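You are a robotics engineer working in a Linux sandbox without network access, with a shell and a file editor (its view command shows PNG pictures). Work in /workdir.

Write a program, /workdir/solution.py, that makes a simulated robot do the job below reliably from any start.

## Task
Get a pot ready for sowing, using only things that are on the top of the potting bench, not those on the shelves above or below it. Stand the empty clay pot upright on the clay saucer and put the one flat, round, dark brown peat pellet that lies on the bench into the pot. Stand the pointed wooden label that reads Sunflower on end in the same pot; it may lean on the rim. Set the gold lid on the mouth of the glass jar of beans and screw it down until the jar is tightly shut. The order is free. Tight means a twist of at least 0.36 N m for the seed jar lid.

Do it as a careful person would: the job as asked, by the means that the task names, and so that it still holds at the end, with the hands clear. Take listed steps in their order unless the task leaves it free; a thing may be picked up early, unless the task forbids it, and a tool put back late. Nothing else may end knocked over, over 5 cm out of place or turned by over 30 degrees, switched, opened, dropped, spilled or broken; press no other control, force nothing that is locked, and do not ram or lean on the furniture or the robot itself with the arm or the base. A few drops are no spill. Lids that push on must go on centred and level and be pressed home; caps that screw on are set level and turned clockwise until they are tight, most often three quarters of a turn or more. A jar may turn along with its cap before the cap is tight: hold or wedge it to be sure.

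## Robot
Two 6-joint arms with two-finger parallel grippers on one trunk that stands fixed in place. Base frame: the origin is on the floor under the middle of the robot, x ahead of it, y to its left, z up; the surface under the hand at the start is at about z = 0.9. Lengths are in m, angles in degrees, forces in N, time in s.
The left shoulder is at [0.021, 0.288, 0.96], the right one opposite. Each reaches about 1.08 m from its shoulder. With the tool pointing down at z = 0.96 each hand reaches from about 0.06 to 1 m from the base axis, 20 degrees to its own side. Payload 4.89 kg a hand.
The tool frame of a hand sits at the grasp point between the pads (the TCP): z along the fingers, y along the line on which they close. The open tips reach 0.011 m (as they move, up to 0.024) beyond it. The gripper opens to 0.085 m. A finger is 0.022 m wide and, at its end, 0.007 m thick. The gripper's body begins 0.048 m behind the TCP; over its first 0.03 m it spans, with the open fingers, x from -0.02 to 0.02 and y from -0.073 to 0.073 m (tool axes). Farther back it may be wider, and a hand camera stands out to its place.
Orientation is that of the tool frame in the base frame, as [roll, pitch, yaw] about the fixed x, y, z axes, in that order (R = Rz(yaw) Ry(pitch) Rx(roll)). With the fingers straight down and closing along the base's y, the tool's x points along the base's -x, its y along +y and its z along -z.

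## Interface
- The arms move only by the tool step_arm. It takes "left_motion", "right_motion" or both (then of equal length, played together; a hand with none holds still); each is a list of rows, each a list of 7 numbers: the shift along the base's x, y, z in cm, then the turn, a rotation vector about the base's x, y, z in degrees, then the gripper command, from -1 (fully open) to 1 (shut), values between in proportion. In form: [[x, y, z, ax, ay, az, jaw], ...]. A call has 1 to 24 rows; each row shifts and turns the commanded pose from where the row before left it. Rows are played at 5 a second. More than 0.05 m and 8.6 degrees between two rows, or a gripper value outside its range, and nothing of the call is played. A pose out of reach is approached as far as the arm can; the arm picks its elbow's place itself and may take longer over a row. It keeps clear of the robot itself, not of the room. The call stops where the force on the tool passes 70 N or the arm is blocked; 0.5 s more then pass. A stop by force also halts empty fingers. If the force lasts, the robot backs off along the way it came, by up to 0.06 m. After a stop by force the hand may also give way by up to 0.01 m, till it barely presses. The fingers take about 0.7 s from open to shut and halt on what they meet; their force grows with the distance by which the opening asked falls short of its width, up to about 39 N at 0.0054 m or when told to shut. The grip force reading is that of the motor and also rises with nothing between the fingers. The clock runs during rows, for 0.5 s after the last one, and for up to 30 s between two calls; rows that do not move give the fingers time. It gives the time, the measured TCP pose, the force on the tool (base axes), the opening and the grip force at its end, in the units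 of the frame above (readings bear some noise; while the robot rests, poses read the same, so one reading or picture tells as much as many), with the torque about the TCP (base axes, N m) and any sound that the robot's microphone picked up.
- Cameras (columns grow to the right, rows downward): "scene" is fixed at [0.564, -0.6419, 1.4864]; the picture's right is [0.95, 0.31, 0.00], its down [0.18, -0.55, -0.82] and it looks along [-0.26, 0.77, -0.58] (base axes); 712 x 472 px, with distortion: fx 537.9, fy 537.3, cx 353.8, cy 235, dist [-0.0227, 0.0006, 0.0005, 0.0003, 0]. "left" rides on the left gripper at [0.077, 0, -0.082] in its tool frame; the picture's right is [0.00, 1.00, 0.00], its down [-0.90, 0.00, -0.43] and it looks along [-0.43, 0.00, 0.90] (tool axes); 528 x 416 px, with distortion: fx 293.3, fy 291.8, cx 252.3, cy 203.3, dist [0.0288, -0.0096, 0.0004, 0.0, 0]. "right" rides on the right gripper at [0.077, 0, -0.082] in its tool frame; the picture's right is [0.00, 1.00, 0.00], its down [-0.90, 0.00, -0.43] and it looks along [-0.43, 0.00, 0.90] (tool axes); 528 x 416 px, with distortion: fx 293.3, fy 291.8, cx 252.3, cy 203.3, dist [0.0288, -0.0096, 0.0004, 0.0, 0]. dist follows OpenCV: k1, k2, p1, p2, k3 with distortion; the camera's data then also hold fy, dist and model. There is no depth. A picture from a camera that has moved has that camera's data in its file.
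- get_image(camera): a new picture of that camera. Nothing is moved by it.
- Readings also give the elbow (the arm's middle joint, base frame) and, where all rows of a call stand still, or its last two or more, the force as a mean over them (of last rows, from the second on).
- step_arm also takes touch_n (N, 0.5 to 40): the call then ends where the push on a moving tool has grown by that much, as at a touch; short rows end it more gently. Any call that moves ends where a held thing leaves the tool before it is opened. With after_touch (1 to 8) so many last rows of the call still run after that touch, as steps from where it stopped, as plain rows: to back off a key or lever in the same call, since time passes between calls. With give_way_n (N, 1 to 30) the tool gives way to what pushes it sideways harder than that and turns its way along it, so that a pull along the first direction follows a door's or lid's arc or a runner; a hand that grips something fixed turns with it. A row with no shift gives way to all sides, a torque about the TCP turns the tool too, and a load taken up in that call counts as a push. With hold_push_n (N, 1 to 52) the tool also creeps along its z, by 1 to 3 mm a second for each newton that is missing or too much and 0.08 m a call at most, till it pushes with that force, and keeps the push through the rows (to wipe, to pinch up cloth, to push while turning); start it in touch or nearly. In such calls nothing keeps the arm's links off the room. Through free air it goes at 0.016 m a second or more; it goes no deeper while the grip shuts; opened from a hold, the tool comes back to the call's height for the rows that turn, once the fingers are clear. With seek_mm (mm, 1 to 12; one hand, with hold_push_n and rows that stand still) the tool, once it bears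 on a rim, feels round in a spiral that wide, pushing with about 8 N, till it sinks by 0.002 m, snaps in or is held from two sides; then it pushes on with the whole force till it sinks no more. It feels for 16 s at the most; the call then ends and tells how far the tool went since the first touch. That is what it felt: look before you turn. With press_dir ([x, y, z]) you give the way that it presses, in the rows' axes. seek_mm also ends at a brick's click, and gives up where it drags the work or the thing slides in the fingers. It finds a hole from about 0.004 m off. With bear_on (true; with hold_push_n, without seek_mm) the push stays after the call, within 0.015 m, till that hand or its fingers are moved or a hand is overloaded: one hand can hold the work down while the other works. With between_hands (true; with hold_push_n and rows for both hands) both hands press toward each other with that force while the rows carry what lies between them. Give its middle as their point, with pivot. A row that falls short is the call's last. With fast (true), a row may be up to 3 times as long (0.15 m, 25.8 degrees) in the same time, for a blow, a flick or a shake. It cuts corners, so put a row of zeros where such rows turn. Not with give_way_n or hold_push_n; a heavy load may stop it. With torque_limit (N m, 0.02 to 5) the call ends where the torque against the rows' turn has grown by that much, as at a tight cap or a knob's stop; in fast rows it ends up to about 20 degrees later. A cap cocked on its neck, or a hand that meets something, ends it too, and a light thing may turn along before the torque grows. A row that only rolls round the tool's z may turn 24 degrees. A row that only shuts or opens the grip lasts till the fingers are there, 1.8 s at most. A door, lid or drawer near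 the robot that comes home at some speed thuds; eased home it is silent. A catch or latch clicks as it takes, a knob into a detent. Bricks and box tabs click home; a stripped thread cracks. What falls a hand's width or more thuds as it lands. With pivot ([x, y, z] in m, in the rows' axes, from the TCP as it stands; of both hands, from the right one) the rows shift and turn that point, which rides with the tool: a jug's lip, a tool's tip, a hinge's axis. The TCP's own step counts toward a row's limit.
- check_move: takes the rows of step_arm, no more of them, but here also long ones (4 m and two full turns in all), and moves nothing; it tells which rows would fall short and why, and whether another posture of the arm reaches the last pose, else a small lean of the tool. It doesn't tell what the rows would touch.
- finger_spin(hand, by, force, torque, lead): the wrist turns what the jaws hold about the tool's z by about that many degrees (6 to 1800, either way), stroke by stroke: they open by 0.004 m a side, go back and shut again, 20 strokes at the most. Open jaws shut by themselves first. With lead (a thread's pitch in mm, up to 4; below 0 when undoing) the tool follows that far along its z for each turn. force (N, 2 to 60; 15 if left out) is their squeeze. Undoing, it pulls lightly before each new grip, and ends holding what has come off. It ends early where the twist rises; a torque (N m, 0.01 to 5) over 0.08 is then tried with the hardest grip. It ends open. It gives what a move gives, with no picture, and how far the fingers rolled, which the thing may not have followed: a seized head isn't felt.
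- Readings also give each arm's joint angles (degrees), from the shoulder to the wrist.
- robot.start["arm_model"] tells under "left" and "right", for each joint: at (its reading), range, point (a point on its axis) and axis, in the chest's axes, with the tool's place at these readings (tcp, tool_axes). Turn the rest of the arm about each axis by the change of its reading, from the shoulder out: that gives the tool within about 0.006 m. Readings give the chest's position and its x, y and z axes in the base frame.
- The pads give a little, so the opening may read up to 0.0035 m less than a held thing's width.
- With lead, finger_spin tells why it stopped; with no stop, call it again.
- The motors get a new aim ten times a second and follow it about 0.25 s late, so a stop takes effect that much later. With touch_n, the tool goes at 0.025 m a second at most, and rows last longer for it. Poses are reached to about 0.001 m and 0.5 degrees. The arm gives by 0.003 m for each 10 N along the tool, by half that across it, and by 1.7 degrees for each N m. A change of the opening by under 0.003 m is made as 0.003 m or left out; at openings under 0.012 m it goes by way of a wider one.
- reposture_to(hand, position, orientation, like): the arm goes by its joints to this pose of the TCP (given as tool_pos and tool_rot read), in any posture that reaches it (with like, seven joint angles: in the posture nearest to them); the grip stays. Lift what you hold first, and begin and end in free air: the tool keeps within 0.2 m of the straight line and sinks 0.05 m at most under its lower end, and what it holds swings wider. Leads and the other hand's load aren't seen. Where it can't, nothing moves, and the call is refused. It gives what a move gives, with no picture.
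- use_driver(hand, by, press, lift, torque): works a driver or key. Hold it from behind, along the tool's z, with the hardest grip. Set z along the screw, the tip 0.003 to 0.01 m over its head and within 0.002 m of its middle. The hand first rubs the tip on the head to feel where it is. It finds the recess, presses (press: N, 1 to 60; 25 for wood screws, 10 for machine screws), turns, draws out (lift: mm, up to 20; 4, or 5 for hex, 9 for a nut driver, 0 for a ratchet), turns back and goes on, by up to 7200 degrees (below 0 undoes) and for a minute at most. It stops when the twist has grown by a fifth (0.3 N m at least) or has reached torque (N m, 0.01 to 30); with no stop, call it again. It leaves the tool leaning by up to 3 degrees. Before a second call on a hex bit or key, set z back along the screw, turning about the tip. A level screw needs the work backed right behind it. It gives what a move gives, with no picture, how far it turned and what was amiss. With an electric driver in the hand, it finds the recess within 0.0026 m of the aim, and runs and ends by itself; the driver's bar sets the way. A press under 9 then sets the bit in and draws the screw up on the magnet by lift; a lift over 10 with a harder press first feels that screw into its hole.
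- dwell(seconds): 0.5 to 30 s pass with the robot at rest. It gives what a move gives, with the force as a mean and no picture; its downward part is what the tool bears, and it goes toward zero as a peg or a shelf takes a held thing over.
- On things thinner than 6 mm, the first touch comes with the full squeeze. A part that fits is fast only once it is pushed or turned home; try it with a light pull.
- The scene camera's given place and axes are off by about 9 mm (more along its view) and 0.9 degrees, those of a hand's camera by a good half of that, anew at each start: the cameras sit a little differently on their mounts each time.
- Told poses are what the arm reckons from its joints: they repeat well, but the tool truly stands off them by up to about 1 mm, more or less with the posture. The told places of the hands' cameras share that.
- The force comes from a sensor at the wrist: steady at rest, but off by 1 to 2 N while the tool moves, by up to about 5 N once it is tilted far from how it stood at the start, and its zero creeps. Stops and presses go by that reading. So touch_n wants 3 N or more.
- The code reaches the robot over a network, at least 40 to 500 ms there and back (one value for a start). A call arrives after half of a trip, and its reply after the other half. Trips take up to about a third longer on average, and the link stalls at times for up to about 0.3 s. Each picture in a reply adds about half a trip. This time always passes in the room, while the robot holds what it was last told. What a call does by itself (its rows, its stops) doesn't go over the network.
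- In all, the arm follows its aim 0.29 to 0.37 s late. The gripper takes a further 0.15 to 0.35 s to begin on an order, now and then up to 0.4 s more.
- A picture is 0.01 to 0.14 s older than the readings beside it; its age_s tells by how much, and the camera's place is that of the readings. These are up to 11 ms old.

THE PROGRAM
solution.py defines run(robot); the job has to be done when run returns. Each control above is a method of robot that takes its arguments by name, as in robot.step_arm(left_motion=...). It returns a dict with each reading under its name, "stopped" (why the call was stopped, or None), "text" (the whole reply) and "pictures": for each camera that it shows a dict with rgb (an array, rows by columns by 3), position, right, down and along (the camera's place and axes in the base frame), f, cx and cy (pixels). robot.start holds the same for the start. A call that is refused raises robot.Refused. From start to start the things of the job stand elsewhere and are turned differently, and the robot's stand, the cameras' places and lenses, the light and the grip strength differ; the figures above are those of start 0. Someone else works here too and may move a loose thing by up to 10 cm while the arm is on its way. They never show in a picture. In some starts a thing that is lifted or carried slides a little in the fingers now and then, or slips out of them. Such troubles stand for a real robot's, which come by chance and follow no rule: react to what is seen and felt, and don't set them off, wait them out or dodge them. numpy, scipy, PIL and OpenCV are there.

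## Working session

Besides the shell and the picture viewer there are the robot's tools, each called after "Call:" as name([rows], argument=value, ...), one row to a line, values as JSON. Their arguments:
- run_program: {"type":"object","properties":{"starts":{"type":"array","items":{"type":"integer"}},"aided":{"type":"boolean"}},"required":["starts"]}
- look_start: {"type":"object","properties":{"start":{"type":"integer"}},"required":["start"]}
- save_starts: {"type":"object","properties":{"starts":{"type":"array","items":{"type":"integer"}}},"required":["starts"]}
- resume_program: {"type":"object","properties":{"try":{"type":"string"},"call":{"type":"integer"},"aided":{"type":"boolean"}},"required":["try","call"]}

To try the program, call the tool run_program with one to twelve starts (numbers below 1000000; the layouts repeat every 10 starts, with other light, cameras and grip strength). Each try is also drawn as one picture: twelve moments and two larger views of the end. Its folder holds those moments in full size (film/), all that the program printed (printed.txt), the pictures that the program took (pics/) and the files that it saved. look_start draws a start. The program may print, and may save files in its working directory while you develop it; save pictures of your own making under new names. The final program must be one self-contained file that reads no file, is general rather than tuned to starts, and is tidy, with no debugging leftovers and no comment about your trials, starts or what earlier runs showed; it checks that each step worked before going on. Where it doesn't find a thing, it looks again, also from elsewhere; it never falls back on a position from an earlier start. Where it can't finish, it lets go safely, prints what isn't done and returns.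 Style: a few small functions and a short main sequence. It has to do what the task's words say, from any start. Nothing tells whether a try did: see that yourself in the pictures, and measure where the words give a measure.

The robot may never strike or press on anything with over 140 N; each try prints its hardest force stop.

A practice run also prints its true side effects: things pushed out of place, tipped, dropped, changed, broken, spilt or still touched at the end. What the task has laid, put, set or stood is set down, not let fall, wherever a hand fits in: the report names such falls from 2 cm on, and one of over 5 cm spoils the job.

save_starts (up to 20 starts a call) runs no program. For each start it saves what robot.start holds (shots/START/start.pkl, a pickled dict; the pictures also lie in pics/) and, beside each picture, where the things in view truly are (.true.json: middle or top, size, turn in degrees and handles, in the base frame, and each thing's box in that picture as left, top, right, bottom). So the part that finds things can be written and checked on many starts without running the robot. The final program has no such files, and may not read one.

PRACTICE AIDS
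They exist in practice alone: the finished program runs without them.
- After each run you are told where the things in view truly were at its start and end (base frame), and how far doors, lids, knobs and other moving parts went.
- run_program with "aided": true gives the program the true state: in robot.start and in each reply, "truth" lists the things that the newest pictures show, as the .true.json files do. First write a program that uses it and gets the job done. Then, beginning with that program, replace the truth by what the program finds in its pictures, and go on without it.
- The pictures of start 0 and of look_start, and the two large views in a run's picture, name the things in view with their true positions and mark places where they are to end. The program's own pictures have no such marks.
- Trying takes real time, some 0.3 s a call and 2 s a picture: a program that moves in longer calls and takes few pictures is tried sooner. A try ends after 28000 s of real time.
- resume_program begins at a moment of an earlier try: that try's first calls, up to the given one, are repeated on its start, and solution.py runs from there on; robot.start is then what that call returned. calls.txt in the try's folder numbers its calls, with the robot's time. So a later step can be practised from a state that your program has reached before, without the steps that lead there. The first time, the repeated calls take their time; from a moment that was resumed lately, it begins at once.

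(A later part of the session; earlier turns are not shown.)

Call:
run_program(starts=[110,111,112,113,114,115,116,117,118,119,120,121])

```text
start 110: the program ran to its end; ended at 394 s after 355 calls; force stops 0; side effects: none; picture: runs/036_start110/film.png
truly, at the start (base frame, m): clay pot middle [0.355, -0.059, 0.937], turned -105.0 degrees; clay saucer middle [0.583, -0.063, 0.907], turned 156.0 degrees; peat pellet middle [0.458, 0.039, 0.904], turned -153.0 degrees; plant label middle [0.401, -0.202, 0.901], turned -90.0 degrees; seed jar middle [0.547, 0.082, 0.944], turned -62.0 degrees; seed jar lid middle [0.45, 0.25, 0.906], turned 180.0 degrees; heat mat dial middle [0.712, 0.258, 0.94], turned to -60.0 degrees (shut -60.0, open 60.0); seedling tray middle [0.46, 0.47, 0.934], turned 180.0 degrees; garden trowel middle [0.477, -0.381, 0.913], turned -172.0 degrees; heat mat middle [0.73, 0.397, 0.916], turned -90.0 degrees
truly, at the end (base frame, m): clay pot middle [0.583, -0.064, 0.942], turned -109.0 degrees; clay saucer middle [0.583, -0.063, 0.907], turned 156.0 degrees; plant label middle [0.594, -0.06, 0.958], turned 13.0 degrees; seed jar middle [0.546, 0.083, 0.944], turned -62.0 degrees; garden trowel middle [0.477, -0.381, 0.913], turned -172.0 degrees; seedling tray middle [0.46, 0.47, 0.934], turned 180.0 degrees; seed chest thyme drawer middle [0.314, -0.722, 1.158], slid to 0.0 (shut 0.0, open 0.125); seed pouch middle [0.43, -0.58, 0.901], its own corners [[0.466, -0.512, 0.9], [0.382, -0.519, 0.9], [0.393, -0.649, 0.9], [0.478, -0.641, 0.9]], 100% lying open; seed chest cosmos drawer middle [0.314, -0.722, 1.23], slid to -0.0 (shut 0.0, open 0.125); seed chest radish drawer middle [0.418, -0.722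, 1.158], slid to 0.0 (shut 0.0, open 0.125); seed chest chili drawer middle [0.418, -0.722, 1.23], slid to 0.0 (shut 0.0, open 0.125); seed chest lavender drawer middle [0.314, -0.722, 1.302], slid to -0.0 (shut 0.0, open 0.125); seed chest marigold drawer middle [0.418, -0.722, 1.302], slid to -0.0 (shut 0.0, open 0.125); hand brush middle [0.519, -0.67, 0.939], turned 180.0 degrees; seed chest cornflower drawer middle [0.522, -0.722, 1.158], slid to 0.0 (shut 0.0, open 0.125); seed chest sunflower drawer middle [0.522, -0.722, 1.23], slid to -0.0 (shut 0.0, open 0.125)
truly, parts that move: heat mat dial turns from -60 (shut) to 60 (open) degrees: -60 at the start, -60 to -60 on the way, -60 at the end; seed chest thyme drawer slides from 0 (shut) to 125 (open) mm: 0 at the start, 0 to 0 on the way, 0 at the end; seed chest cosmos drawer slides from 0 (shut) to 125 (open) mm: -0 at the start, -0 to -0 on the way, -0 at the end; seed chest radish drawer slides from 0 (shut) to 125 (open) mm: 0 at the start, 0 to 0 on the way, 0 at the end; seed chest chili drawer slides from 0 (shut) to 125 (open) mm: 0 at the start, 0 to 0 on the way, 0 at the end; seed chest lavender drawer slides from 0 (shut) to 125 (open) mm: -0 at the start, -0 to -0 on the way, -0 at the end; seed chest marigold drawer slides from 0 (shut) to 125 (open) mm: -0 at the start, -0 to -0 on the way, -0 at the end; seed chest cornflower drawer slides from 0 (shut) to 125 (open) mm: 0 at the start, 0 to 0 on the way, 0 at the end
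The lid is tight at 0.72 N m.
Done.

start 111: the program ran to its end; ended at 434 s after 354 calls; force stops 0; side effects: none; picture: runs/036_start111/film.png
truly, at the start (base frame, m): clay pot middle [0.319, -0.152, 0.937], turned -49.0 degrees; clay saucer middle [0.678, 0.051, 0.907], turned -108.0 degrees; peat pellet middle [0.601, -0.06, 0.904], turned -12.0 degrees; plant label middle [0.556, -0.304, 0.901], turned 149.0 degrees; seed jar middle [0.461, -0.095, 0.944], turned 11.0 degrees; peat pellet middle [0.724, 0.058, 1.364], turned -90.0 degrees; peat pellet middle [0.732, 0.009, 1.364], turned -94.0 degrees; peat pellet middle [0.722, -0.039, 1.364], turned -92.0 degrees; peat pellet middle [0.776, 0.058, 1.364], turned -89.0 degrees; peat pellet middle [0.781, 0.009, 1.364], turned -93.0 degrees; seed jar lid middle [0.4, 0.2, 0.906], turned -180.0 degrees; peat pellet middle [0.775, -0.039, 1.364], turned -93.0 degrees; garden trowel middle [0.428, -0.43, 0.913], turned -172.0 degrees; spider plant middle [0.739, -0.223, 0.975], turned -180.0 degrees; bag sealer press arm middle [0.654, -0.6, 1.065], turned to -32.0 degrees (shut -32.0, open 0.0); heat mat dial middle [0.662, 0.208, 0.94], turned to -60.0 degrees (shut -60.0, open 60.0)
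truly, at the end (base frame, m): clay pot middle [0.675, 0.051, 0.942], turned -29.0 degrees; clay saucer middle [0.678, 0.051, 0.907], turned -107.0 degrees; plant label middle [0.668, 0.064, 0.962], turned 119.0 degrees; seed jar middle [0.461, -0.097, 0.944], turned 10.0 degrees; seedling tray middle [0.41, 0.42, 0.934], turned -180.0 degrees; garden trowel middle [0.428, -0.43, 0.913], turned -172.0 degrees; seed pouch middle [0.38, -0.63, 0.901], its own corners [[0.417, -0.562, 0.9], [0.332, -0.569, 0.9], [0.343, -0.698, 0.9], [0.428, -0.691, 0.9]], 100% lying open; seed jar lid middle [0.461, -0.097, 0.985], turned 48.0 degrees; seed chest thyme drawer middle [0.264, -0.771, 1.158], slid to 0.0 (shut 0.0, open 0.125); seed chest cosmos drawer middle [0.264, -0.771, 1.23], slid to -0.0 (shut 0.0, open 0.125); bag sealer press arm middle [0.654, -0.6, 1.065], turned to -32.0 degrees (shut -32.0, open 0.0); hand brush middle [0.47, -0.72, 0.939], turned -180.0 degrees; heat mat dial middle [0.662, 0.208, 0.94], turned to -60.0 degrees (shut -60.0, open 60.0); bag sealer middle [0.66, -0.54, 0.945], turned 180.0 degrees; heat mat middle [0.68, 0.348, 0.916], turned -90.0 degrees
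truly, parts that move: bag sealer press arm turns from -32 (shut) to 0 (open) degrees: -32 at the start, -32 to -32 on the way, -32 at the end; heat mat dial turns from -60 (shut) to 60 (open) degrees: -60 at the start, -60 to -60 on the way, -60 at the end; seed chest radish drawer slides from 0 (shut) to 125 (open) mm: 0 at the start, 0 to 0 on the way, 0 at the end; seed chest thyme drawer slides from 0 (shut) to 125 (open) mm: 0 at the start, 0 to 0 on the way, 0 at the end; seed chest chili drawer slides from 0 (shut) to 125 (open) mm: 0 at the start, 0 to 0 on the way, 0 at the end; seed chest cornflower drawer slides from 0 (shut) to 125 (open) mm: 0 at the start, 0 to 0 on the way, 0 at the end; seed chest sunflower drawer slides from 0 (shut) to 125 (open) mm: -0 at the start, -0 to -0 on the way, -0 at the end; seed chest cosmos drawer slides from 0 (shut) to 125 (open) mm: -0 at the start, -0 to -0 on the way, -0 at the end
Setback: the right camera could not be set by the label
The lid is tight at 0.57 N m.
Done.

start 112: the program ran to its end; ended at 477 s after 410 calls; force stops 0; side effects: none; picture: runs/036_start112/film.png
truly, at the start (base frame, m): clay pot middle [0.406, 0.022, 0.937], turned -81.0 degrees; clay saucer middle [0.649, 0.083, 0.907], turned 159.0 degrees; peat pellet middle [0.512, -0.067, 0.904], turned 32.0 degrees; plant label middle [0.394, -0.173, 0.901], turned -180.0 degrees; seed jar middle [0.359, 0.228, 0.944], turned 118.0 degrees; seed jar lid middle [0.45, 0.3, 0.906], turned 180.0 degrees; garden trowel middle [0.478, -0.33, 0.913], turned -172.0 degrees; bag sealer press arm middle [0.704, -0.5, 1.065], turned to -32.0 degrees (shut -32.0, open 0.0); heat mat dial middle [0.712, 0.308,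 0.94], turned to -60.0 degrees (shut -60.0, open 60.0); seedling tray middle [0.46, 0.52, 0.934], turned 180.0 degrees; bag sealer middle [0.71, -0.44, 0.945], turned 180.0 degrees; seed chest sunflower drawer middle [0.522, -0.671, 1.23], slid to -0.0 (shut 0.0, open 0.125); seed chest cornflower drawer middle [0.522, -0.671, 1.158], slid to 0.0 (shut 0.0, open 0.125); heat mat middle [0.73, 0.447, 0.916], turned -90.0 degrees; seed pouch middle [0.43, -0.53, 0.901], its own corners [[0.467, -0.462, 0.9], [0.382, -0.469, 0.9], [0.393, -0.598, 0.9], [0.478, -0.591, 0.9]], 100% lying open; seed chest chili drawer middle [0.418, -0.671, 1.23], slid to 0.0 (shut 0.0, open 0.125)
truly, at the end (base frame, m): clay pot middle [0.651, 0.082, 0.942], turned -80.0 degrees; clay saucer middle [0.649, 0.083, 0.907], turned 159.0 degrees; plant label middle [0.663, 0.089, 0.961], turned 24.0 degrees; seed jar middle [0.36, 0.228, 0.944], turned 118.0 degrees; seed jar lid middle [0.36, 0.228, 0.985], turned 80.0 degrees; seed chest thyme drawer middle [0.314, -0.671, 1.158], slid to 0.0 (shut 0.0, open 0.125); garden trowel middle [0.478, -0.33, 0.913], turned -172.0 degrees; seed chest cosmos drawer middle [0.314, -0.671, 1.23], slid to -0.0 (shut 0.0, open 0.125); seed chest radish drawer middle [0.418, -0.671, 1.158], slid to 0.0 (shut 0.0, open 0.125); seed chest chili drawer middle [0.418, -0.671, 1.23], slid to 0.0 (shut 0.0, open 0.125); seedling tray middle [0.46, 0.52, 0.934], turned 180.0 degrees; seed pouch middle [0.43, -0.53, 0.901], its own corners [[0.467, -0.462, 0.9], [0.382, -0.469, 0.9], [0.393, -0.598, 0.9], [0.478, -0.591, 0.9]], 100% lying open; seed packet middle [0.418, -0.702, 1.145], turned -180.0 degrees; seed chest cornflower drawer middle [0.522,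 -0.671, 1.158], slid to 0.0 (shut 0.0, open 0.125); hand brush middle [0.52, -0.62, 0.939], turned 180.0 degrees; bag sealer press arm middle [0.704, -0.5, 1.065], turned to -32.0 degrees (shut -32.0, open 0.0)
truly, parts that move: bag sealer press arm turns from -32 (shut) to 0 (open) degrees: -32 at the start, -32 to -32 on the way, -32 at the end; heat mat dial turns from -60 (shut) to 60 (open) degrees: -60 at the start, -60 to -60 on the way, -60 at the end; seed chest sunflower drawer slides from 0 (shut) to 125 (open) mm: -0 at the start, -0 to -0 on the way, -0 at the end; seed chest cornflower drawer slides from 0 (shut) to 125 (open) mm: 0 at the start, 0 to 0 on the way, 0 at the end; seed chest chili drawer slides from 0 (shut) to 125 (open) mm: 0 at the start, 0 to 0 on the way, 0 at the end; seed chest thyme drawer slides from 0 (shut) to 125 (open) mm: 0 at the start, 0 to 0 on the way, 0 at the end; seed chest cosmos drawer slides from 0 (shut) to 125 (open) mm: -0 at the start, -0 to -0 on the way, -0 at the end; seed chest radish drawer slides from 0 (shut) to 125 (open) mm: 0 at the start, 0 to 0 on the way, 0 at the end
Setback: the pot has slid down in the fingers
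The lid is tight at 0.55 N m.
Done.

start 113: the program ran to its end; ended at 530 s after 365 calls; force stops 0; side effects: none; picture: runs/036_start113/film.png
truly, at the start (base frame, m): clay pot middle [0.414, -0.109, 0.937], turned 148.0 degrees; clay saucer middle [0.633, -0.019, 0.907], turned -17.0 degrees; peat pellet middle [0.482, -0.212, 0.904], turned -131.0 degrees; plant label middle [0.574, -0.244, 0.901], turned -110.0 degrees; seed jar middle [0.485, 0.026, 0.944], turned -141.0 degrees; seed jar lid middle [0.5, 0.25, 0.906], turned -180.0 degrees
truly, at the end (base frame, m): clay pot middle [0.632, -0.019, 0.942], turned 151.0 degrees; clay saucer middle [0.633, -0.019, 0.907], turned -17.0 degrees; plant label middle [0.646, -0.017, 0.96], turned 18.0 degrees; seed jar middle [0.485, 0.025, 0.944], turned -141.0 degrees; garden trowel middle [0.528, -0.38, 0.913], turned -172.0 degrees; seedling tray middle [0.51, 0.47, 0.934], turned -180.0 degrees; seed pouch middle [0.48, -0.58, 0.901], its own corners [[0.517, -0.512, 0.9], [0.432, -0.519, 0.9], [0.443, -0.648, 0.9], [0.528, -0.641, 0.9]], 100% lying open; hand brush middle [0.57, -0.67, 0.939], turned -180.0 degrees; seed jar lid middle [0.485, 0.025, 0.985], turned 179.0 degrees
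truly, parts that move: heat mat dial turns from -60 (shut) to 60 (open) degrees: -60 at the start, -60 to -60 on the way, -60 at the end; bag sealer press arm turns from -32 (shut) to 0 (open) degrees: -32 at the start, -32 to -32 on the way, -32 at the end
The lid is tight at 0.56 N m.
Done.

start 114: the program ran to its end; ended at 406 s after 340 calls; force stops 0; side effects: none; picture: runs/036_start114/film.png
truly, at the start (base frame, m): clay pot middle [0.351, -0.097, 0.937], turned -2.0 degrees; clay saucer middle [0.596, -0.189, 0.907], turned 29.0 degrees; peat pellet middle [0.381, -0.175, 0.904], turned -76.0 degrees; plant label middle [0.376, -0.326, 0.901], turned 177.0 degrees; seed jar middle [0.519, -0.017, 0.944], turned 128.0 degrees; garden trowel middle [0.477, -0.431, 0.913], turned -172.0 degrees; seed jar lid middle [0.45, 0.2, 0.906], turned 180.0 degrees; bag sealer press arm middle [0.704, -0.6, 1.065], turned to -32.0 degrees (shut -32.0, open 0.0); spider plant middle [0.789, -0.223, 0.975], turned 180.0 degrees
truly, at the end (base frame, m): clay pot middle [0.595, -0.188, 0.942], turned -11.0 degrees; clay saucer middle [0.596, -0.189, 0.907], turned 29.0 degrees; plant label middle [0.607, -0.188, 0.958], turned -7.0 degrees; seed jar middle [0.518, -0.016, 0.944], turned 129.0 degrees; seedling tray middle [0.46, 0.42, 0.934], turned 180.0 degrees; garden trowel middle [0.477, -0.431, 0.913], turned -172.0 degrees; seed pouch middle [0.43, -0.63, 0.901], its own corners [[0.466, -0.562, 0.9], [0.382, -0.569, 0.9], [0.393, -0.699, 0.9], [0.478, -0.691, 0.9]], 100% lying open; seed chest thyme drawer middle [0.314, -0.772, 1.158], slid to 0.0 (shut 0.0, open 0.125); seed chest cosmos drawer middle [0.314, -0.772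, 1.23], slid to -0.0 (shut 0.0, open 0.125); seed chest radish drawer middle [0.418, -0.772, 1.158], slid to 0.0 (shut 0.0, open 0.125); seed chest chili drawer middle [0.418, -0.772, 1.23], slid to 0.0 (shut 0.0, open 0.125); hand brush middle [0.519, -0.72, 0.939], turned 180.0 degrees; seed chest cornflower drawer middle [0.522, -0.772, 1.158], slid to 0.0 (shut 0.0, open 0.125); seed chest sunflower drawer middle [0.522, -0.772, 1.23], slid to -0.0 (shut 0.0, open 0.125); bag sealer press arm middle [0.704, -0.6, 1.065], turned to -32.0 degrees (shut -32.0, open 0.0)
truly, parts that move: bag sealer press arm turns from -32 (shut) to 0 (open) degrees: -32 at the start, -32 to -32 on the way, -32 at the end; seed chest thyme drawer slides from 0 (shut) to 125 (open) mm: 0 at the start, 0 to 0 on the way, 0 at the end; seed chest cosmos drawer slides from 0 (shut) to 125 (open) mm: -0 at the start, -0 to -0 on the way, -0 at the end; seed chest radish drawer slides from 0 (shut) to 125 (open) mm: 0 at the start, 0 to 0 on the way, 0 at the end; seed chest chili drawer slides from 0 (shut) to 125 (open) mm: 0 at the start, 0 to 0 on the way, 0 at the end; seed chest cornflower drawer slides from 0 (shut) to 125 (open) mm: 0 at the start, 0 to 0 on the way, 0 at the end; seed chest sunflower drawer slides from 0 (shut) to 125 (open) mm: -0 at the start, -0 to -0 on the way, -0 at the end; heat mat dial turns from -60 (shut) to 60 (open) degrees: -60 at the start, -60 to -60 on the way, -60 at the end
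The lid is tight at 0.56 N m.
Done.

start 115: the program ran to its end; ended at 1079 s after 939 calls; force stops 0; side effects: none; picture: runs/036_start115/film.png
truly, at the start (base frame, m): clay pot middle [0.394, -0.115, 0.937], turned -115.0 degrees; clay saucer middle [0.592, -0.043, 0.907], turned 3.0 degrees; peat pellet middle [0.467, 0.079, 0.904], turned -149.0 degrees; plant label middle [0.388, -0.222, 0.901], turned 136.0 degrees; seed jar middle [0.559, 0.086, 0.944], turned 109.0 degrees; seed jar lid middle [0.45, 0.25, 0.906], turned 180.0 degrees; garden trowel middle [0.477, -0.381, 0.913], turned -172.0 degrees; bag sealer press arm middle [0.704, -0.55, 1.065], turned to -32.0 degrees (shut -32.0, open 0.0); heat mat dial middle [0.712, 0.258, 0.94], turned to -60.0 degrees (shut -60.0, open 60.0); spider plant middle [0.789, -0.173, 0.975], turned 180.0 degrees; seedling tray middle [0.46, 0.47, 0.934], turned 180.0 degrees
truly, at the end (base frame, m): clay pot middle [0.592, -0.042, 0.942], turned -110.0 degrees; clay saucer middle [0.592, -0.043, 0.907], turned 3.0 degrees; peat pellet middle [0.591, -0.043, 0.929], turned 13.0 degrees; plant label middle [0.388, -0.222, 0.901], turned 136.0 degrees; seed jar middle [0.559, 0.086, 0.944], turned 110.0 degrees; garden trowel middle [0.477, -0.381, 0.913], turned -172.0 degrees; seed chest thyme drawer middle [0.314, -0.722, 1.158], slid to 0.0 (shut 0.0, open 0.125); seed pouch middle [0.43, -0.58, 0.901], its own corners [[0.466, -0.512, 0.9], [0.382, -0.519, 0.9], [0.393, -0.649, 0.9], [0.478, -0.641, 0.9]], 100% lying open; seed chest cosmos drawer middle [0.314, -0.722, 1.23], slid to -0.0 (shut 0.0, open 0.125); seed chest radish drawer middle [0.418, -0.722, 1.158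], slid to 0.0 (shut 0.0, open 0.125); seed chest chili drawer middle [0.418, -0.722, 1.23], slid to 0.0 (shut 0.0, open 0.125); hand brush middle [0.519, -0.67, 0.939], turned 180.0 degrees; seed chest cornflower drawer middle [0.522, -0.722, 1.158], slid to 0.0 (shut 0.0, open 0.125); seed chest sunflower drawer middle [0.522, -0.722, 1.23], slid to -0.0 (shut 0.0, open 0.125); bag sealer press arm middle [0.704, -0.55, 1.065], turned to -32.0 degrees (shut -32.0, open 0.0); seed jar lid middle [0.559, 0.086, 0.985], turned -41.0 degrees
truly, parts that move: bag sealer press arm turns from -32 (shut) to 0 (open) degrees: -32 at the start, -32 to -32 on the way, -32 at the end; heat mat dial turns from -60 (shut) to 60 (open) degrees: -60 at the start, -60 to -60 on the way, -60 at the end; seed chest thyme drawer slides from 0 (shut) to 125 (open) mm: 0 at the start, 0 to 0 on the way, 0 at the end; seed chest cosmos drawer slides from 0 (shut) to 125 (open) mm: -0 at the start, -0 to -0 on the way, -0 at the end; seed chest radish drawer slides from 0 (shut) to 125 (open) mm: 0 at the start, 0 to 0 on the way, 0 at the end; seed chest cornflower drawer slides from 0 (shut) to 125 (open) mm: 0 at the start, 0 to 0 on the way, 0 at the end; seed chest sunflower drawer slides from 0 (shut) to 125 (open) mm: -0 at the start, -0 to -0 on the way, -0 at the end; seed chest parsley drawer slides from 0 (shut) to 125 (open) mm: 0 at the start, 0 to 0 on the way, 0 at the end
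Setback: the pellet is not in the hand
Setback: the pellet was not found
The lid is tight at 0.57 N m.
Setback: the pellet was not found
Setback: the pellet was not found
Setback: the pellet was not found
Setback: the pellet was not found
Setback: the pellet was not found
Setback: the pellet was not found
Not in place: label, pellet.

start 116: the program ran to its end; ended at 460 s after 365 calls; force stops 0; side effects: none; picture: runs/036_start116/film.png
truly, at the start (base frame, m): clay pot middle [0.395, -0.245, 0.937], turned -134.0 degrees; clay saucer middle [0.41, 0.038, 0.907], turned 81.0 degrees; peat pellet middle [0.583, -0.199, 0.904], turned 142.0 degrees; plant label middle [0.641, -0.284, 0.901], turned 88.0 degrees; seed jar middle [0.582, 0.135, 0.944], turned 107.0 degrees; seed jar lid middle [0.45, 0.25, 0.906], turned -180.0 degrees; garden trowel middle [0.478, -0.38, 0.913], turned -172.0 degrees; bag sealer press arm middle [0.704, -0.55, 1.065], turned to -32.0 degrees (shut -32.0, open 0.0); heat mat dial middle [0.712, 0.258, 0.94], turned to -60.0 degrees (shut -60.0, open 60.0); seed pouch middle [0.43, -0.58, 0.901], its own corners [[0.467, -0.512, 0.9], [0.382, -0.519, 0.9], [0.393, -0.648, 0.9], [0.478, -0.641, 0.9]], 100% lying open
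truly, at the end (base frame, m): clay pot middle [0.411, 0.039, 0.942], turned -140.0 degrees; clay saucer middle [0.41, 0.038, 0.907], turned 81.0 degrees; plant label middle [0.416, 0.051, 0.959], turned 47.0 degrees; seed jar middle [0.582, 0.135, 0.944], turned 107.0 degrees; garden trowel middle [0.478, -0.38, 0.913], turned -172.0 degrees; seedling tray middle [0.46, 0.47, 0.934], turned -180.0 degrees; seed pouch middle [0.43, -0.58, 0.901], its own corners [[0.467, -0.512, 0.9], [0.382, -0.519, 0.9], [0.393, -0.648, 0.9], [0.478, -0.641, 0.9]], 100% lying open; hand brush middle [0.52, -0.67, 0.939], turned -180.0 degrees; seed jar lid middle [0.582, 0.135, 0.985], turned -171.0 degrees; bag sealer press arm middle [0.704, -0.55, 1.065], turned to -32.0 degrees (shut -32.0, open 0.0)
truly, parts that move: bag sealer press arm turns from -32 (shut) to 0 (open) degrees: -32 at the start, -32 to -32 on the way, -32 at the end; heat mat dial turns from -60 (shut) to 60 (open) degrees: -60 at the start, -60 to -60 on the way, -60 at the end
The lid is tight at 0.56 N m.
Done.

start 117: the program ran to its end; ended at 595 s after 504 calls; force stops 0; side effects: none; picture: runs/036_start117/film.png
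truly, at the start (base frame, m): clay pot middle [0.485, 0.014, 0.937], turned 160.0 degrees; clay saucer middle [0.62, -0.03, 0.907], turned 180.0 degrees; peat pellet middle [0.385, -0.2, 0.904], turned -119.0 degrees; plant label middle [0.494, -0.152, 0.901], turned 71.0 degrees; seed jar middle [0.652, 0.165, 0.944], turned -50.0 degrees; garden trowel middle [0.478, -0.33, 0.913], turned -172.0 degrees; seed jar lid middle [0.45, 0.3, 0.906], turned -180.0 degrees; heat mat dial middle [0.712, 0.308, 0.94], turned to -60.0 degrees (shut -60.0, open 60.0)
truly, at the end (base frame, m): clay pot middle [0.66, -0.055, 0.942], turned 111.0 degrees; clay saucer middle [0.658, -0.057, 0.907], turned 170.0 degrees; peat pellet middle [0.661, -0.055, 0.915], turned -78.0 degrees; plant label middle [0.671, -0.054, 0.958], turned -5.0 degrees; seed jar middle [0.651, 0.164, 0.944], turned -50.0 degrees; seed chest thyme drawer middle [0.314, -0.671, 1.158], slid to 0.0 (shut 0.0, open 0.125); garden trowel middle [0.478, -0.33, 0.913], turned -172.0 degrees; seed chest radish drawer middle [0.418, -0.671, 1.158], slid to 0.0 (shut 0.0, open 0.125); seedling tray middle [0.46, 0.52, 0.934], turned -180.0 degrees; seed pouch middle [0.43, -0.53, 0.901], its own corners [[0.467, -0.462, 0.9], [0.382, -0.469, 0.9], [0.393, -0.598, 0.9], [0.478, -0.591, 0.9]], 100% lying open; seed chest cornflower drawer middle [0.522, -0.671, 1.158], slid to 0.0 (shut 0.0, open 0.125); hand brush middle [0.52, -0.62, 0.939], turned -180.0 degrees; bag sealer press arm middle [0.704, -0.5, 1.065], turned to -32.0 degrees (shut -32.0, open 0.0); seed chest parsley drawer middle [0.626, -0.671, 1.158], slid to 0.0 (shut 0.0, open 0.125); seed chest lettuce drawer middle [0.626, -0.671, 1.23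], slid to 0.0 (shut 0.0, open 0.125); seed jar lid middle [0.651, 0.164, 0.985], turned -1.0 degrees
truly, parts that move: heat mat dial turns from -60 (shut) to 60 (open) degrees: -60 at the start, -60 to -60 on the way, -60 at the end; seed chest radish drawer slides from 0 (shut) to 125 (open) mm: 0 at the start, 0 to 0 on the way, 0 at the end; seed chest cornflower drawer slides from 0 (shut) to 125 (open) mm: 0 at the start, 0 to 0 on the way, 0 at the end; bag sealer press arm turns from -32 (shut) to 0 (open) degrees: -32 at the start, -32 to -32 on the way, -32 at the end; seed chest parsley drawer slides from 0 (shut) to 125 (open) mm: 0 at the start, 0 to 0 on the way, 0 at the end; seed chest lettuce drawer slides from 0 (shut) to 125 (open) mm: 0 at the start, 0 to 0 on the way, 0 at the end; seed chest thyme drawer slides from 0 (shut) to 125 (open) mm: 0 at the start, 0 to 0 on the way, 0 at the end
Setback: the pot has slid down in the fingers
Setback: the pot has slid down in the fingers
The lid is tight at 0.56 N m.
Done.

start 118: the program ran to its end; ended at 443 s after 363 calls; force stops 0; side effects: none; picture: runs/036_start118/film.png
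truly, at the start (base frame, m): clay pot middle [0.44, -0.197, 0.937], turned 122.0 degrees; clay saucer middle [0.643, -0.198, 0.907], turned -9.0 degrees; peat pellet middle [0.595, -0.066, 0.904], turned -96.0 degrees; plant label middle [0.535, -0.239, 0.901], turned -82.0 degrees; seed jar middle [0.71, 0.093, 0.944], turned 107.0 degrees; seed jar lid middle [0.5, 0.25, 0.906], turned 180.0 degrees; garden trowel middle [0.527, -0.381, 0.913], turned -172.0 degrees
truly, at the end (base frame, m): clay pot middle [0.644, -0.198, 0.942], turned 130.0 degrees; clay saucer middle [0.643, -0.198, 0.907], turned -9.0 degrees; plant label middle [0.655, -0.206, 0.961], turned -33.0 degrees; seed jar middle [0.71, 0.093, 0.944], turned 107.0 degrees; garden trowel middle [0.527, -0.381, 0.913], turned -172.0 degrees; seedling tray middle [0.51, 0.47, 0.934], turned 180.0 degrees; seed pouch middle [0.48, -0.58, 0.901], its own corners [[0.516, -0.512, 0.9], [0.432, -0.519, 0.9], [0.443, -0.649, 0.9], [0.528, -0.641, 0.9]], 100% lying open; hand brush middle [0.569, -0.67, 0.939], turned 180.0 degrees
truly, parts that move: bag sealer press arm turns from -32 (shut) to 0 (open) degrees: -32 at the start, -32 to -32 on the way, -32 at the end; heat mat dial turns from -60 (shut) to 60 (open) degrees: -60 at the start, -60 to -60 on the way, -60 at the end
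The lid is tight at 0.57 N m.
Done.

start 119: the program ran to its end; ended at 416 s after 382 calls; force stops 0; side effects: none; picture: runs/036_start119/film.png
truly, at the start (base frame, m): clay pot middle [0.419, -0.111, 0.937], turned 23.0 degrees; clay saucer middle [0.577, -0.174, 0.907], turned -16.0 degrees; peat pellet middle [0.544, -0.026, 0.904], turned 71.0 degrees; plant label middle [0.582, -0.328, 0.901], turned -17.0 degrees; seed jar middle [0.756, 0.086, 0.944], turned 175.0 degrees; plant label middle [0.768, -0.271, 1.361], turned -91.0 degrees; seed jar lid middle [0.45, 0.2, 0.906], turned 180.0 degrees; plant label middle [0.804, -0.271, 1.361], turned -87.0 degrees; peat pellet middle [0.772, -0.04, 1.364], turned -92.0 degrees; garden trowel middle [0.477, -0.431, 0.913], turned -172.0 degrees; plant label middle [0.836, -0.271, 1.361], turned -89.0 degrees; spider plant middle [0.789, -0.223, 0.975], turned 180.0 degrees; heat mat dial middle [0.712, 0.208, 0.94], turned to -60.0 degrees (shut -60.0, open 60.0); peat pellet middle [0.825, -0.04, 1.364], turned -93.0 degrees; peat pellet middle [0.825, -0.04, 1.373], turned -91.0 degrees; seedling tray middle [0.46, 0.42, 0.934], turned 180.0 degrees
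truly, at the end (base frame, m): clay pot middle [0.577, -0.174, 0.942], turned 30.0 degrees; clay saucer middle [0.577, -0.174, 0.907], turned -16.0 degrees; plant label middle [0.591, -0.174, 0.961], turned 1.0 degrees; seed jar middle [0.756, 0.087, 0.944], turned 174.0 degrees; seedling tray middle [0.46, 0.42, 0.934], turned 180.0 degrees; garden trowel middle [0.477, -0.431, 0.913], turned -172.0 degrees; seed pouch middle [0.43, -0.63, 0.901], its own corners [[0.466, -0.562, 0.9], [0.382, -0.569, 0.9], [0.393, -0.699, 0.9], [0.478, -0.691, 0.9]], 100% lying open; hand brush middle [0.519, -0.72, 0.939], turned 180.0 degrees
truly, parts that move: heat mat dial turns from -60 (shut) to 60 (open) degrees: -60 at the start, -60 to -60 on the way, -60 at the end; bag sealer press arm turns from -32 (shut) to 0 (open) degrees: -32 at the start, -32 to -32 on the way, -32 at the end
The lid is tight at 0.57 N m.
Done.

start 120: the program ran to its end; ended at 438 s after 346 calls; force stops 0; side effects: none; picture: runs/036_start120/film.png
truly, at the start (base frame, m): clay pot middle [0.355, -0.059, 0.937], turned -105.0 degrees; clay saucer middle [0.583, -0.063, 0.907], turned 156.0 degrees; peat pellet middle [0.458, 0.039, 0.904], turned -153.0 degrees; plant label middle [0.401, -0.202, 0.901], turned -90.0 degrees; seed jar middle [0.547, 0.082, 0.944], turned -62.0 degrees; seed jar lid middle [0.45, 0.25, 0.906], turned 180.0 degrees; garden trowel middle [0.477, -0.381, 0.913], turned -172.0 degrees; heat mat dial middle [0.712, 0.258, 0.94], turned to -60.0 degrees (shut -60.0, open 60.0); seedling tray middle [0.46, 0.47, 0.934], turned 180.0 degrees
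truly, at the end (base frame, m): clay pot middle [0.583, -0.063, 0.942], turned -110.0 degrees; clay saucer middle [0.583, -0.063, 0.907], turned 156.0 degrees; plant label middle [0.596, -0.065, 0.96], turned 4.0 degrees; seed jar middle [0.546, 0.083, 0.944], turned -62.0 degrees; garden trowel middle [0.477, -0.381, 0.913], turned -172.0 degrees; seedling tray middle [0.46, 0.47, 0.934], turned 180.0 degrees; seed chest thyme drawer middle [0.314, -0.722, 1.158], slid to 0.0 (shut 0.0, open 0.125); seed pouch middle [0.43, -0.58, 0.901], its own corners [[0.466, -0.512, 0.9], [0.382, -0.519, 0.9], [0.393, -0.649, 0.9], [0.478, -0.641, 0.9]], 100% lying open; seed chest cosmos drawer middle [0.314, -0.722, 1.23], slid to -0.0 (shut 0.0, open 0.125); seed chest radish drawer middle [0.418, -0.722, 1.158], slid to 0.0 (shut 0.0, open 0.125); seed chest chili drawer middle [0.418, -0.722, 1.23], slid to 0.0 (shut 0.0, open 0.125); hand brush middle [0.519, -0.67, 0.939], turned 180.0 degrees; seed chest cornflower drawer middle [0.522, -0.722, 1.158], slid to 0.0 (shut 0.0, open 0.125); seed chest sunflower drawer middle [0.522, -0.722, 1.23], slid to -0.0 (shut 0.0, open 0.125); bag sealer press arm middle [0.704, -0.55, 1.065], turned to -32.0 degrees (shut -32.0, open 0.0); seed jar lid middle [0.546, 0.083, 0.985], turned 122.0 degrees
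truly, parts that move: heat mat dial turns from -60 (shut) to 60 (open) degrees: -60 at the start, -60 to -60 on the way, -60 at the end; seed chest thyme drawer slides from 0 (shut) to 125 (open) mm: 0 at the start, 0 to 0 on the way, 0 at the end; seed chest cosmos drawer slides from 0 (shut) to 125 (open) mm: -0 at the start, -0 to -0 on the way, -0 at the end; seed chest radish drawer slides from 0 (shut) to 125 (open) mm: 0 at the start, 0 to 0 on the way, 0 at the end; seed chest chili drawer slides from 0 (shut) to 125 (open) mm: 0 at the start, 0 to 0 on the way, 0 at the end; seed chest cornflower drawer slides from 0 (shut) to 125 (open) mm: 0 at the start, 0 to 0 on the way, 0 at the end; seed chest sunflower drawer slides from 0 (shut) to 125 (open) mm: -0 at the start, -0 to -0 on the way, -0 at the end; bag sealer press arm turns from -32 (shut) to 0 (open) degrees: -32 at the start, -32 to -32 on the way, -32 at the end
The lid is tight at 0.57 N m.
Done.

start 121: the program ran to its end; ended at 423 s after 362 calls; force stops 0; side effects: none; picture: runs/036_start121/film.png
truly, at the start (base frame, m): clay pot middle [0.319, -0.152, 0.937], turned -49.0 degrees; clay saucer middle [0.678, 0.051, 0.907], turned -108.0 degrees; peat pellet middle [0.601, -0.06, 0.904], turned -12.0 degrees; plant label middle [0.556, -0.304, 0.901], turned 149.0 degrees; seed jar middle [0.461, -0.095, 0.944], turned 11.0 degrees; plant label middle [0.718, -0.271, 1.361], turned -91.0 degrees; plant label middle [0.754, -0.271, 1.361], turned -87.0 degrees; plant label middle [0.786, -0.271, 1.361], turned -89.0 degrees; seed jar lid middle [0.4, 0.2, 0.906], turned -180.0 degrees; peat pellet middle [0.732, 0.009, 1.364], turned -94.0 degrees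; heat mat dial middle [0.662, 0.208, 0.94], turned to -60.0 degrees (shut -60.0, open 60.0); peat pellet middle [0.722, -0.039, 1.364], turned -92.0 degrees; garden trowel middle [0.428, -0.43, 0.913], turned -172.0 degrees; spider plant middle [0.739, -0.223, 0.975], turned -180.0 degrees; bag sealer press arm middle [0.654, -0.6, 1.065], turned to -32.0 degrees (shut -32.0, open 0.0); peat pellet middle [0.775, -0.039, 1.364], turned -93.0 degrees
truly, at the end (base frame, m): clay pot middle [0.678, 0.052, 0.942], turned -60.0 degrees; clay saucer middle [0.678, 0.051, 0.907], turned -107.0 degrees; peat pellet middle [0.676, 0.051, 0.915], turned 9.0 degrees; plant label middle [0.673, 0.062, 0.958], turned 120.0 degrees; seed jar middle [0.487, -0.088, 0.944], turned -36.0 degrees; seedling tray middle [0.41, 0.42, 0.934], turned -180.0 degrees; garden trowel middle [0.428, -0.43, 0.913], turned -172.0 degrees; seed pouch middle [0.38, -0.63, 0.901], its own corners [[0.417, -0.562, 0.9], [0.332, -0.569, 0.9], [0.343, -0.698, 0.9], [0.428, -0.691, 0.9]], 100% lying open; bag sealer press arm middle [0.654, -0.6, 1.065], turned to -32.0 degrees (shut -32.0, open 0.0); seed jar lid middle [0.487, -0.088, 0.985], turned 100.0 degrees; hand brush middle [0.47, -0.72, 0.939], turned -180.0 degrees; heat mat dial middle [0.662, 0.208, 0.94], turned to -60.0 degrees (shut -60.0, open 60.0); bag sealer middle [0.66, -0.54, 0.945], turned 180.0 degrees; heat mat middle [0.68, 0.348, 0.916], turned -90.0 degrees; plant label middle [0.718, -0.271, 1.361], turned -91.0 degrees
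truly, parts that move: heat mat dial turns from -60 (shut) to 60 (open) degrees: -60 at the start, -60 to -60 on the way, -60 at the end; bag sealer press arm turns from -32 (shut) to 0 (open) degrees: -32 at the start, -32 to -32 on the way, -32 at the end
The lid is tight at 0.56 N m.
Done.
```

```bash
cd /workdir; cat t42.py; ls runs/036_start115; ls runs/036_start115/pics | head -100 | tr '\n' ' '; grep -n "" runs/036_start115/calls.txt | sed -n 1,5p
```

```text
import cv2,glob,sys,json,numpy as np,re
runs=sorted(glob.glob(sys.argv[1]+'*')); tiles=[]
for r in runs:
    pics=sorted(glob.glob(r+'/pics/*.png'),key=lambda f:int(f.split('/')[-1].split('_')[0]))
    film=sorted(glob.glob(r+'/film/*.png'))
    if not film or len(pics)<5: continue
    a=cv2.imread(pics[-1]); h,w=a.shape[:2]; a=cv2.resize(a[20:220,150:350],(220,220))
    b=cv2.imread(film[-1]); h,w=b.shape[:2]; b=cv2.resize(b[int(.18*h):int(.92*h),int(.42*w):int(.91*w)],(220,220),interpolation=cv2.INTER_AREA)
    t=np.hstack([a,b]); cv2.putText(t,r.split('start')[1],(4,16),0,0.6,(0,255,255),2); tiles.append(t)
while len(tiles)%3: tiles.append(tiles[0]*0)
cv2.imwrite('view/a.png',np.vstack([np.hstack(tiles[i:i+3]) for i in range(0,len(tiles),3)]))
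calls.txt
film
film.png
pics
printed.txt
solution.py
000_left.json 000_left.png 000_right.json 000_right.png 000_scene.json 000_scene.png 005_left.json 005_left.png 009_left.json 009_left.png 013_left.json 013_left.png 016_left.json 016_left.png 022_right.json 022_right.png 026_right.json 026_right.png 030_right.json 030_right.png 033_right.json 033_right.png 044_left.json 044_left.png 048_left.json 048_left.png 051_left.json 051_left.png 055_left.json 055_left.png 063_left.json 063_left.png 067_left.json 067_left.png 070_left.json 070_left.png 081_right.json 081_right.png 084_right.json 084_right.png 087_right.json 087_right.png 091_right.json 091_right.png 096_right.json 096_right.png 099_right.json 099_right.png 103_right.json 103_right.png 107_right.json 107_right.png 110_right.json 110_right.png 122_right.json 122_right.png 125_right.json 125_right.png 132_right.json 132_right.png 135_right.json 135_right.png 137_right.json 137_right.png 139_right.json 139_right.png 143_right.json 143_right.png 145_right.json 145_right.png 147_right.json 147_right.png 149_right.json 149_right.png 152_right.json 152_right.png 154_right.json 154_right.png 156_right.json 156_right.png 157_right.json 157_right.png 160_right.json 160_right.png 162_right.json 162_right.png 170_right.json 170_right.png 173_right.json 173_right.png 177_right.json 177_right.png 180_right.json 180_right.png 196_right.json 196_right.png 211_right.json 211_right.png 221_left.json 221_left.png 1:1 0.2 s check_move
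2:2 2.2 s step_arm
3:3 2.5 s check_move
4:4 4.2 s step_arm
5:5 4.5 s get_image
```

View /workdir/runs/036_start115/film.png

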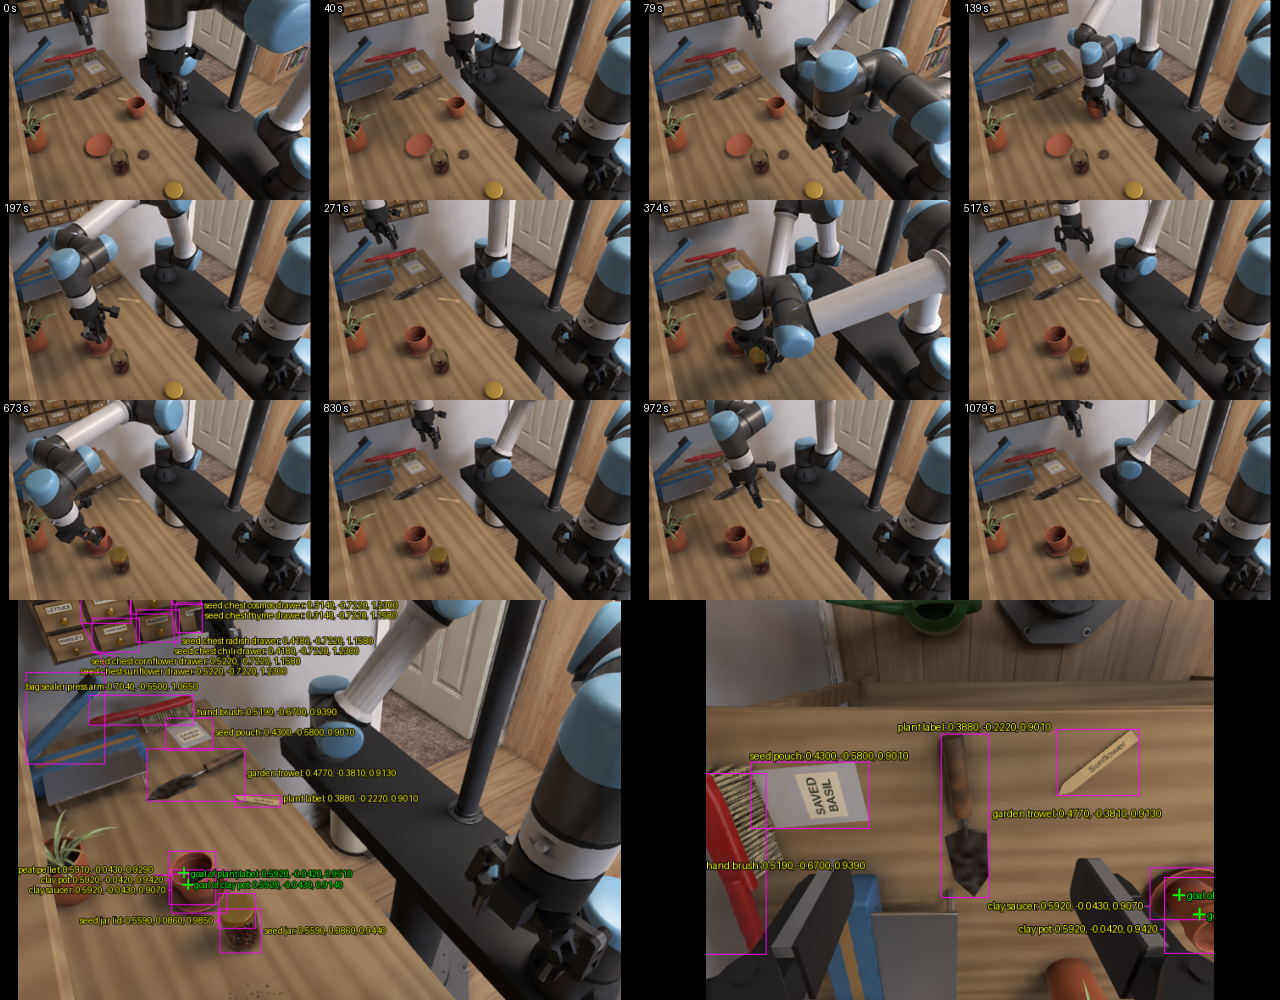

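```bash
cd /workdir && sed -n 160,225p runs/036_start115/calls.txt | tr '\n' ';'; python3 - <<'E'
import cv2,numpy as np
r='runs/036_start115/pics/'
names=['160_right','162_right','170_right','173_right','177_right','180_right','196_right','211_right']
t=[]
for n in names:
    a=cv2.imread(r+n+'.png'); a=cv2.resize(a,(396,312)); cv2.putText(a,n,(4,16),0,0.6,(0,255,255),2); t.append(a)
t.append(t[0]*0)
cv2.imwrite('view/a.png',np.vstack([np.hstack(t[i:i+3]) for i in range(0,9,3)]))
E
```

```text
160 188.3 s step_arm;161 190.6 s step_arm;162 190.9 s check_move;163 192.4 s step_arm;164 193.1 s check_move;165 194.6 s step_arm;166 194.8 s check_move;167 196.9 s step_arm;168 197.2 s check_move;169 199.5 s step_arm;170 199.8 s get_image;171 201.0 s check_move;172 202.1 s step_arm;173 202.3 s check_move;174 203.8 s step_arm;175 204.1 s check_move;176 205.2 s step_arm;177 206.8 s step_arm;178 208.1 s step_arm;179 208.3 s check_move;180 209.7 s step_arm;181 211.3 s step_arm;182 211.6 s check_move;183 213.3 s step_arm;184 213.6 s get_image;185 215.2 s check_move;186 216.8 s step_arm;187 217.1 s check_move;188 218.8 s step_arm;189 219.1 s check_move;190 220.9 s step_arm;191 221.2 s check_move;192 222.7 s step_arm;193 223.0 s get_image;194 223.6 s check_move;195 225.2 s step_arm;196 225.5 s get_image;197 226.0 s check_move;198 228.1 s step_arm;199 228.4 s get_image;200 228.9 s check_move;201 231.4 s step_arm;202 231.7 s get_image;203 232.2 s check_move;204 234.9 s step_arm;205 235.2 s check_move;206 236.7 s step_arm;207 236.9 s get_image;208 237.4 s check_move;209 240.0 s step_arm;210 240.2 s get_image;211 240.8 s check_move;212 243.7 s step_arm;213 244.0 s get_image;214 244.5 s check_move;215 247.0 s step_arm;216 247.3 s get_image;217 247.8 s check_move;218 250.5 s step_arm;219 250.8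 s check_move;220 252.9 s step_arm;221 253.2 s get_image;222 253.7 s check_move;223 256.0 s step_arm;224 256.3 s get_image;225 256.8 s check_move;
```

View /workdir/view/a.png

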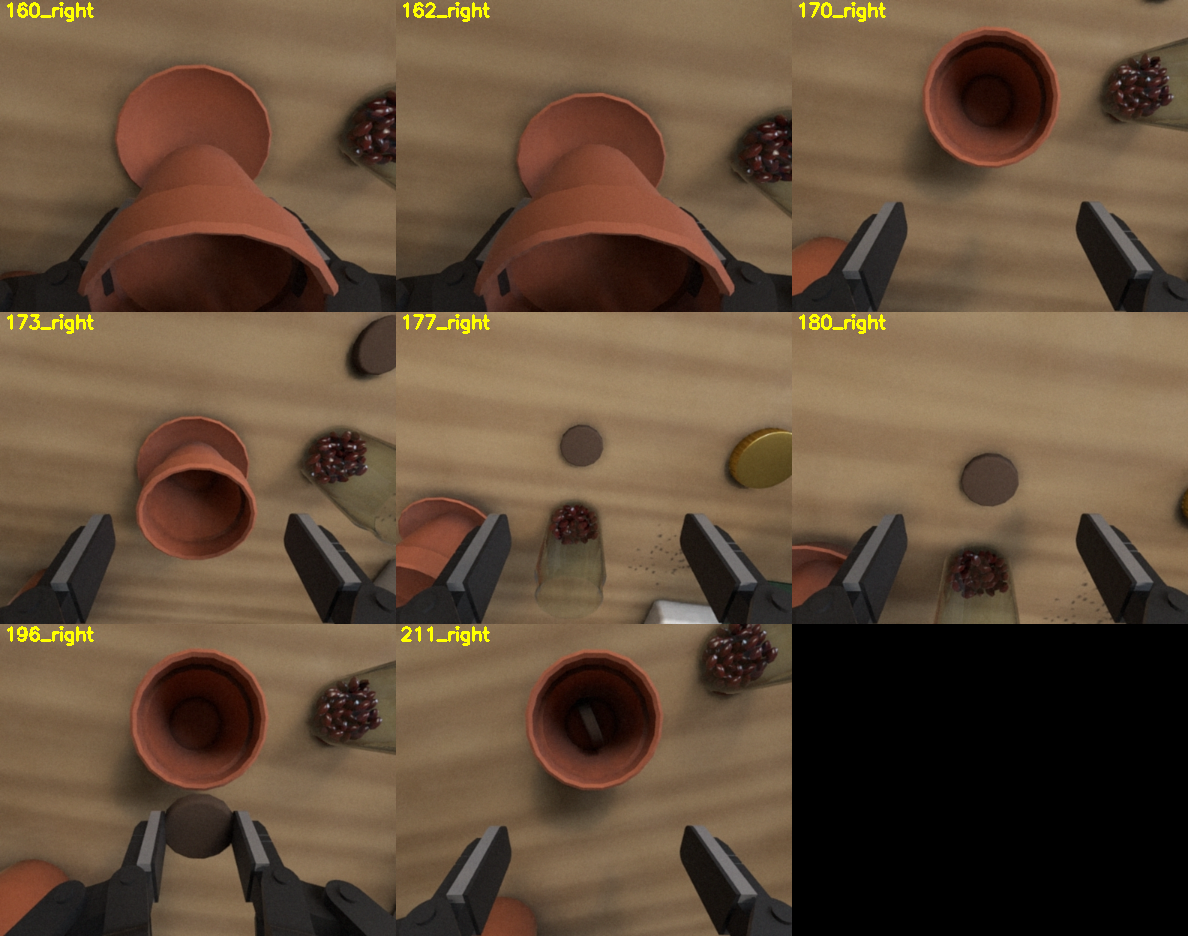

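```bash
cd /workdir && cat data.py; cat t11.py | head -40; ls -d runs/*/ | wc -l; ls runs/*/shots.pkl | wc -l; cat runs/036_start115/pics/211_right.json; nproc
```

```text
import pickle, glob, cv2, numpy as np, types, sys
src=''.join(open(f).read() for f in sorted(glob.glob('/workdir/src/*.py')))
S=types.ModuleType('S'); exec(compile(src,'src','exec'),S.__dict__)
class FakeRobot: start={f"{s}_{k}":v for s in ("left","right") for k,v in (("tool_pos",[0.4,0,1.2]),("tool_rot",[180,0,180]),("grip_width",0.085))}
def load(run):
    shots=pickle.load(open(f'{run}/shots.pkl','rb'))
    for s in shots: s['pic']['rgb']=cv2.imdecode(s['pic']['rgb'],1)
    return shots
def hands(): return {k:S.Hand(FakeRobot,k) for k in ('left','right')}
def view(s,H):
    h=H[s['side']]; h.reply={f"{h.side}_tool_pos":s['pos'],f"{h.side}_tool_rot":s['rot'],f"{h.side}_grip_width":s['width']}
    h.load=s.get('load',np.zeros((0,4)))
    c,r,_=h.balls(h.pose); balls=list(zip(c,r+0.005))
    if 'other' in s:
        o=H['left' if h.side=='right' else 'right']; o.reply=dict(zip([f"{o.side}_tool_pos",f"{o.side}_tool_rot",f"{o.side}_grip_width"],s['other'])); o.load=np.zeros((0,4))
        c,r,_=o.balls(o.pose); balls+=list(zip(c,r))
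    if 'mount' in s: h.mount=s['mount']; h.calibrated=bool(np.any(s['mount']))
    return S.View(s['pic'],h,balls)
RUNS=sorted(glob.glob('/workdir/runs/007_*'),key=lambda r:int(r.split('start')[1]))

def zoom(v,centre,half=90,scale=3,img=None):
    p=v.project(np.array(centre)).astype(int)
    im=cv2.copyMakeBorder(v.picture['rgb'] if img is None else img,300,300,300,300,cv2.BORDER_CONSTANT)
    o=p-half
    im=cv2.resize(im[o[1]+300:o[1]+300+2*half,o[0]+300:o[0]+300+2*half],None,fx=scale,fy=scale,interpolation=cv2.INTER_CUBIC)
    def dot(pts,col,r=1):
        for q in pts: cv2.circle(im,tuple(int(round(u)) for u in (q-o+.5)*scale-.5),r,col,-1)
    return im,dot
def grey(m,lo=-.3,hi=1.3): return np.repeat(np.clip((m-lo)/(hi-lo)*255,0,255).astype(np.uint8)[...,None],3,-1)

def fake_room(r,C=None):
    C=C or pickle.load(open('/workdir/clutter.pkl','rb'))
    room=S.Room(FakeRobot); room.clutter,pl=C[r]; room.places={k:np.array(v) for k,v in pl.items()}
    for h in (room.left,room.right): put(h,[0.34,0.4*h.sign,1.16,0,0])
    return room
def put(h,pose,w=0.085):
    from scipy.spatial.transform import Rotation
    pose=np.array(pose,float)
    h.reply={f"{h.side}_tool_pos":pose[:3],f"{h.side}_tool_rot":Rotation.from_matrix(S.tool_axes(pose)).as_euler('xyz',degrees=True),f"{h.side}_grip_width":w}
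from data import *
import sys
def sheet(run, idx, out, cols=3, scale=1.0):
    shots=load(run); ims=[]
    for i in idx:
        im=shots[i]['pic']['rgb'].copy()
        cv2.putText(im,f"{i} {shots[i]['side'][0]} {shots[i]['tag']}",(5,15),0,0.5,(255,255,0),1)
        ims.append(cv2.resize(im,None,fx=scale,fy=scale,interpolation=cv2.INTER_AREA))
    while len(ims)%cols: ims.append(np.zeros_like(ims[0]))
    cv2.imwrite(out,np.vstack([np.hstack(ims[i:i+cols]) for i in range(0,len(ims),cols)])[...,::-1])
if __name__=='__main__':
    sheet(sys.argv[1],[int(v) for v in sys.argv[3].split(',')],sys.argv[2],int(sys.argv[4]) if len(sys.argv)>4 else 3, float(sys.argv[5]) if len(sys.argv)>5 else 1.0)
151
110
{"position": [0.5911, -0.0423, 1.1165], "right": [0.1722, 0.985, -0.0], "down": [0.9581, -0.1676, 0.2321], "along": [0.2287, -0.0401, -0.9727], "f": 293.3, "cx": 252.3, "cy": 203.3, "fy": 291.8, "dist": [0.0288, -0.0096, 0.0004, 0.0, 0], "model": "radial", "age_s": 0.05}2
```

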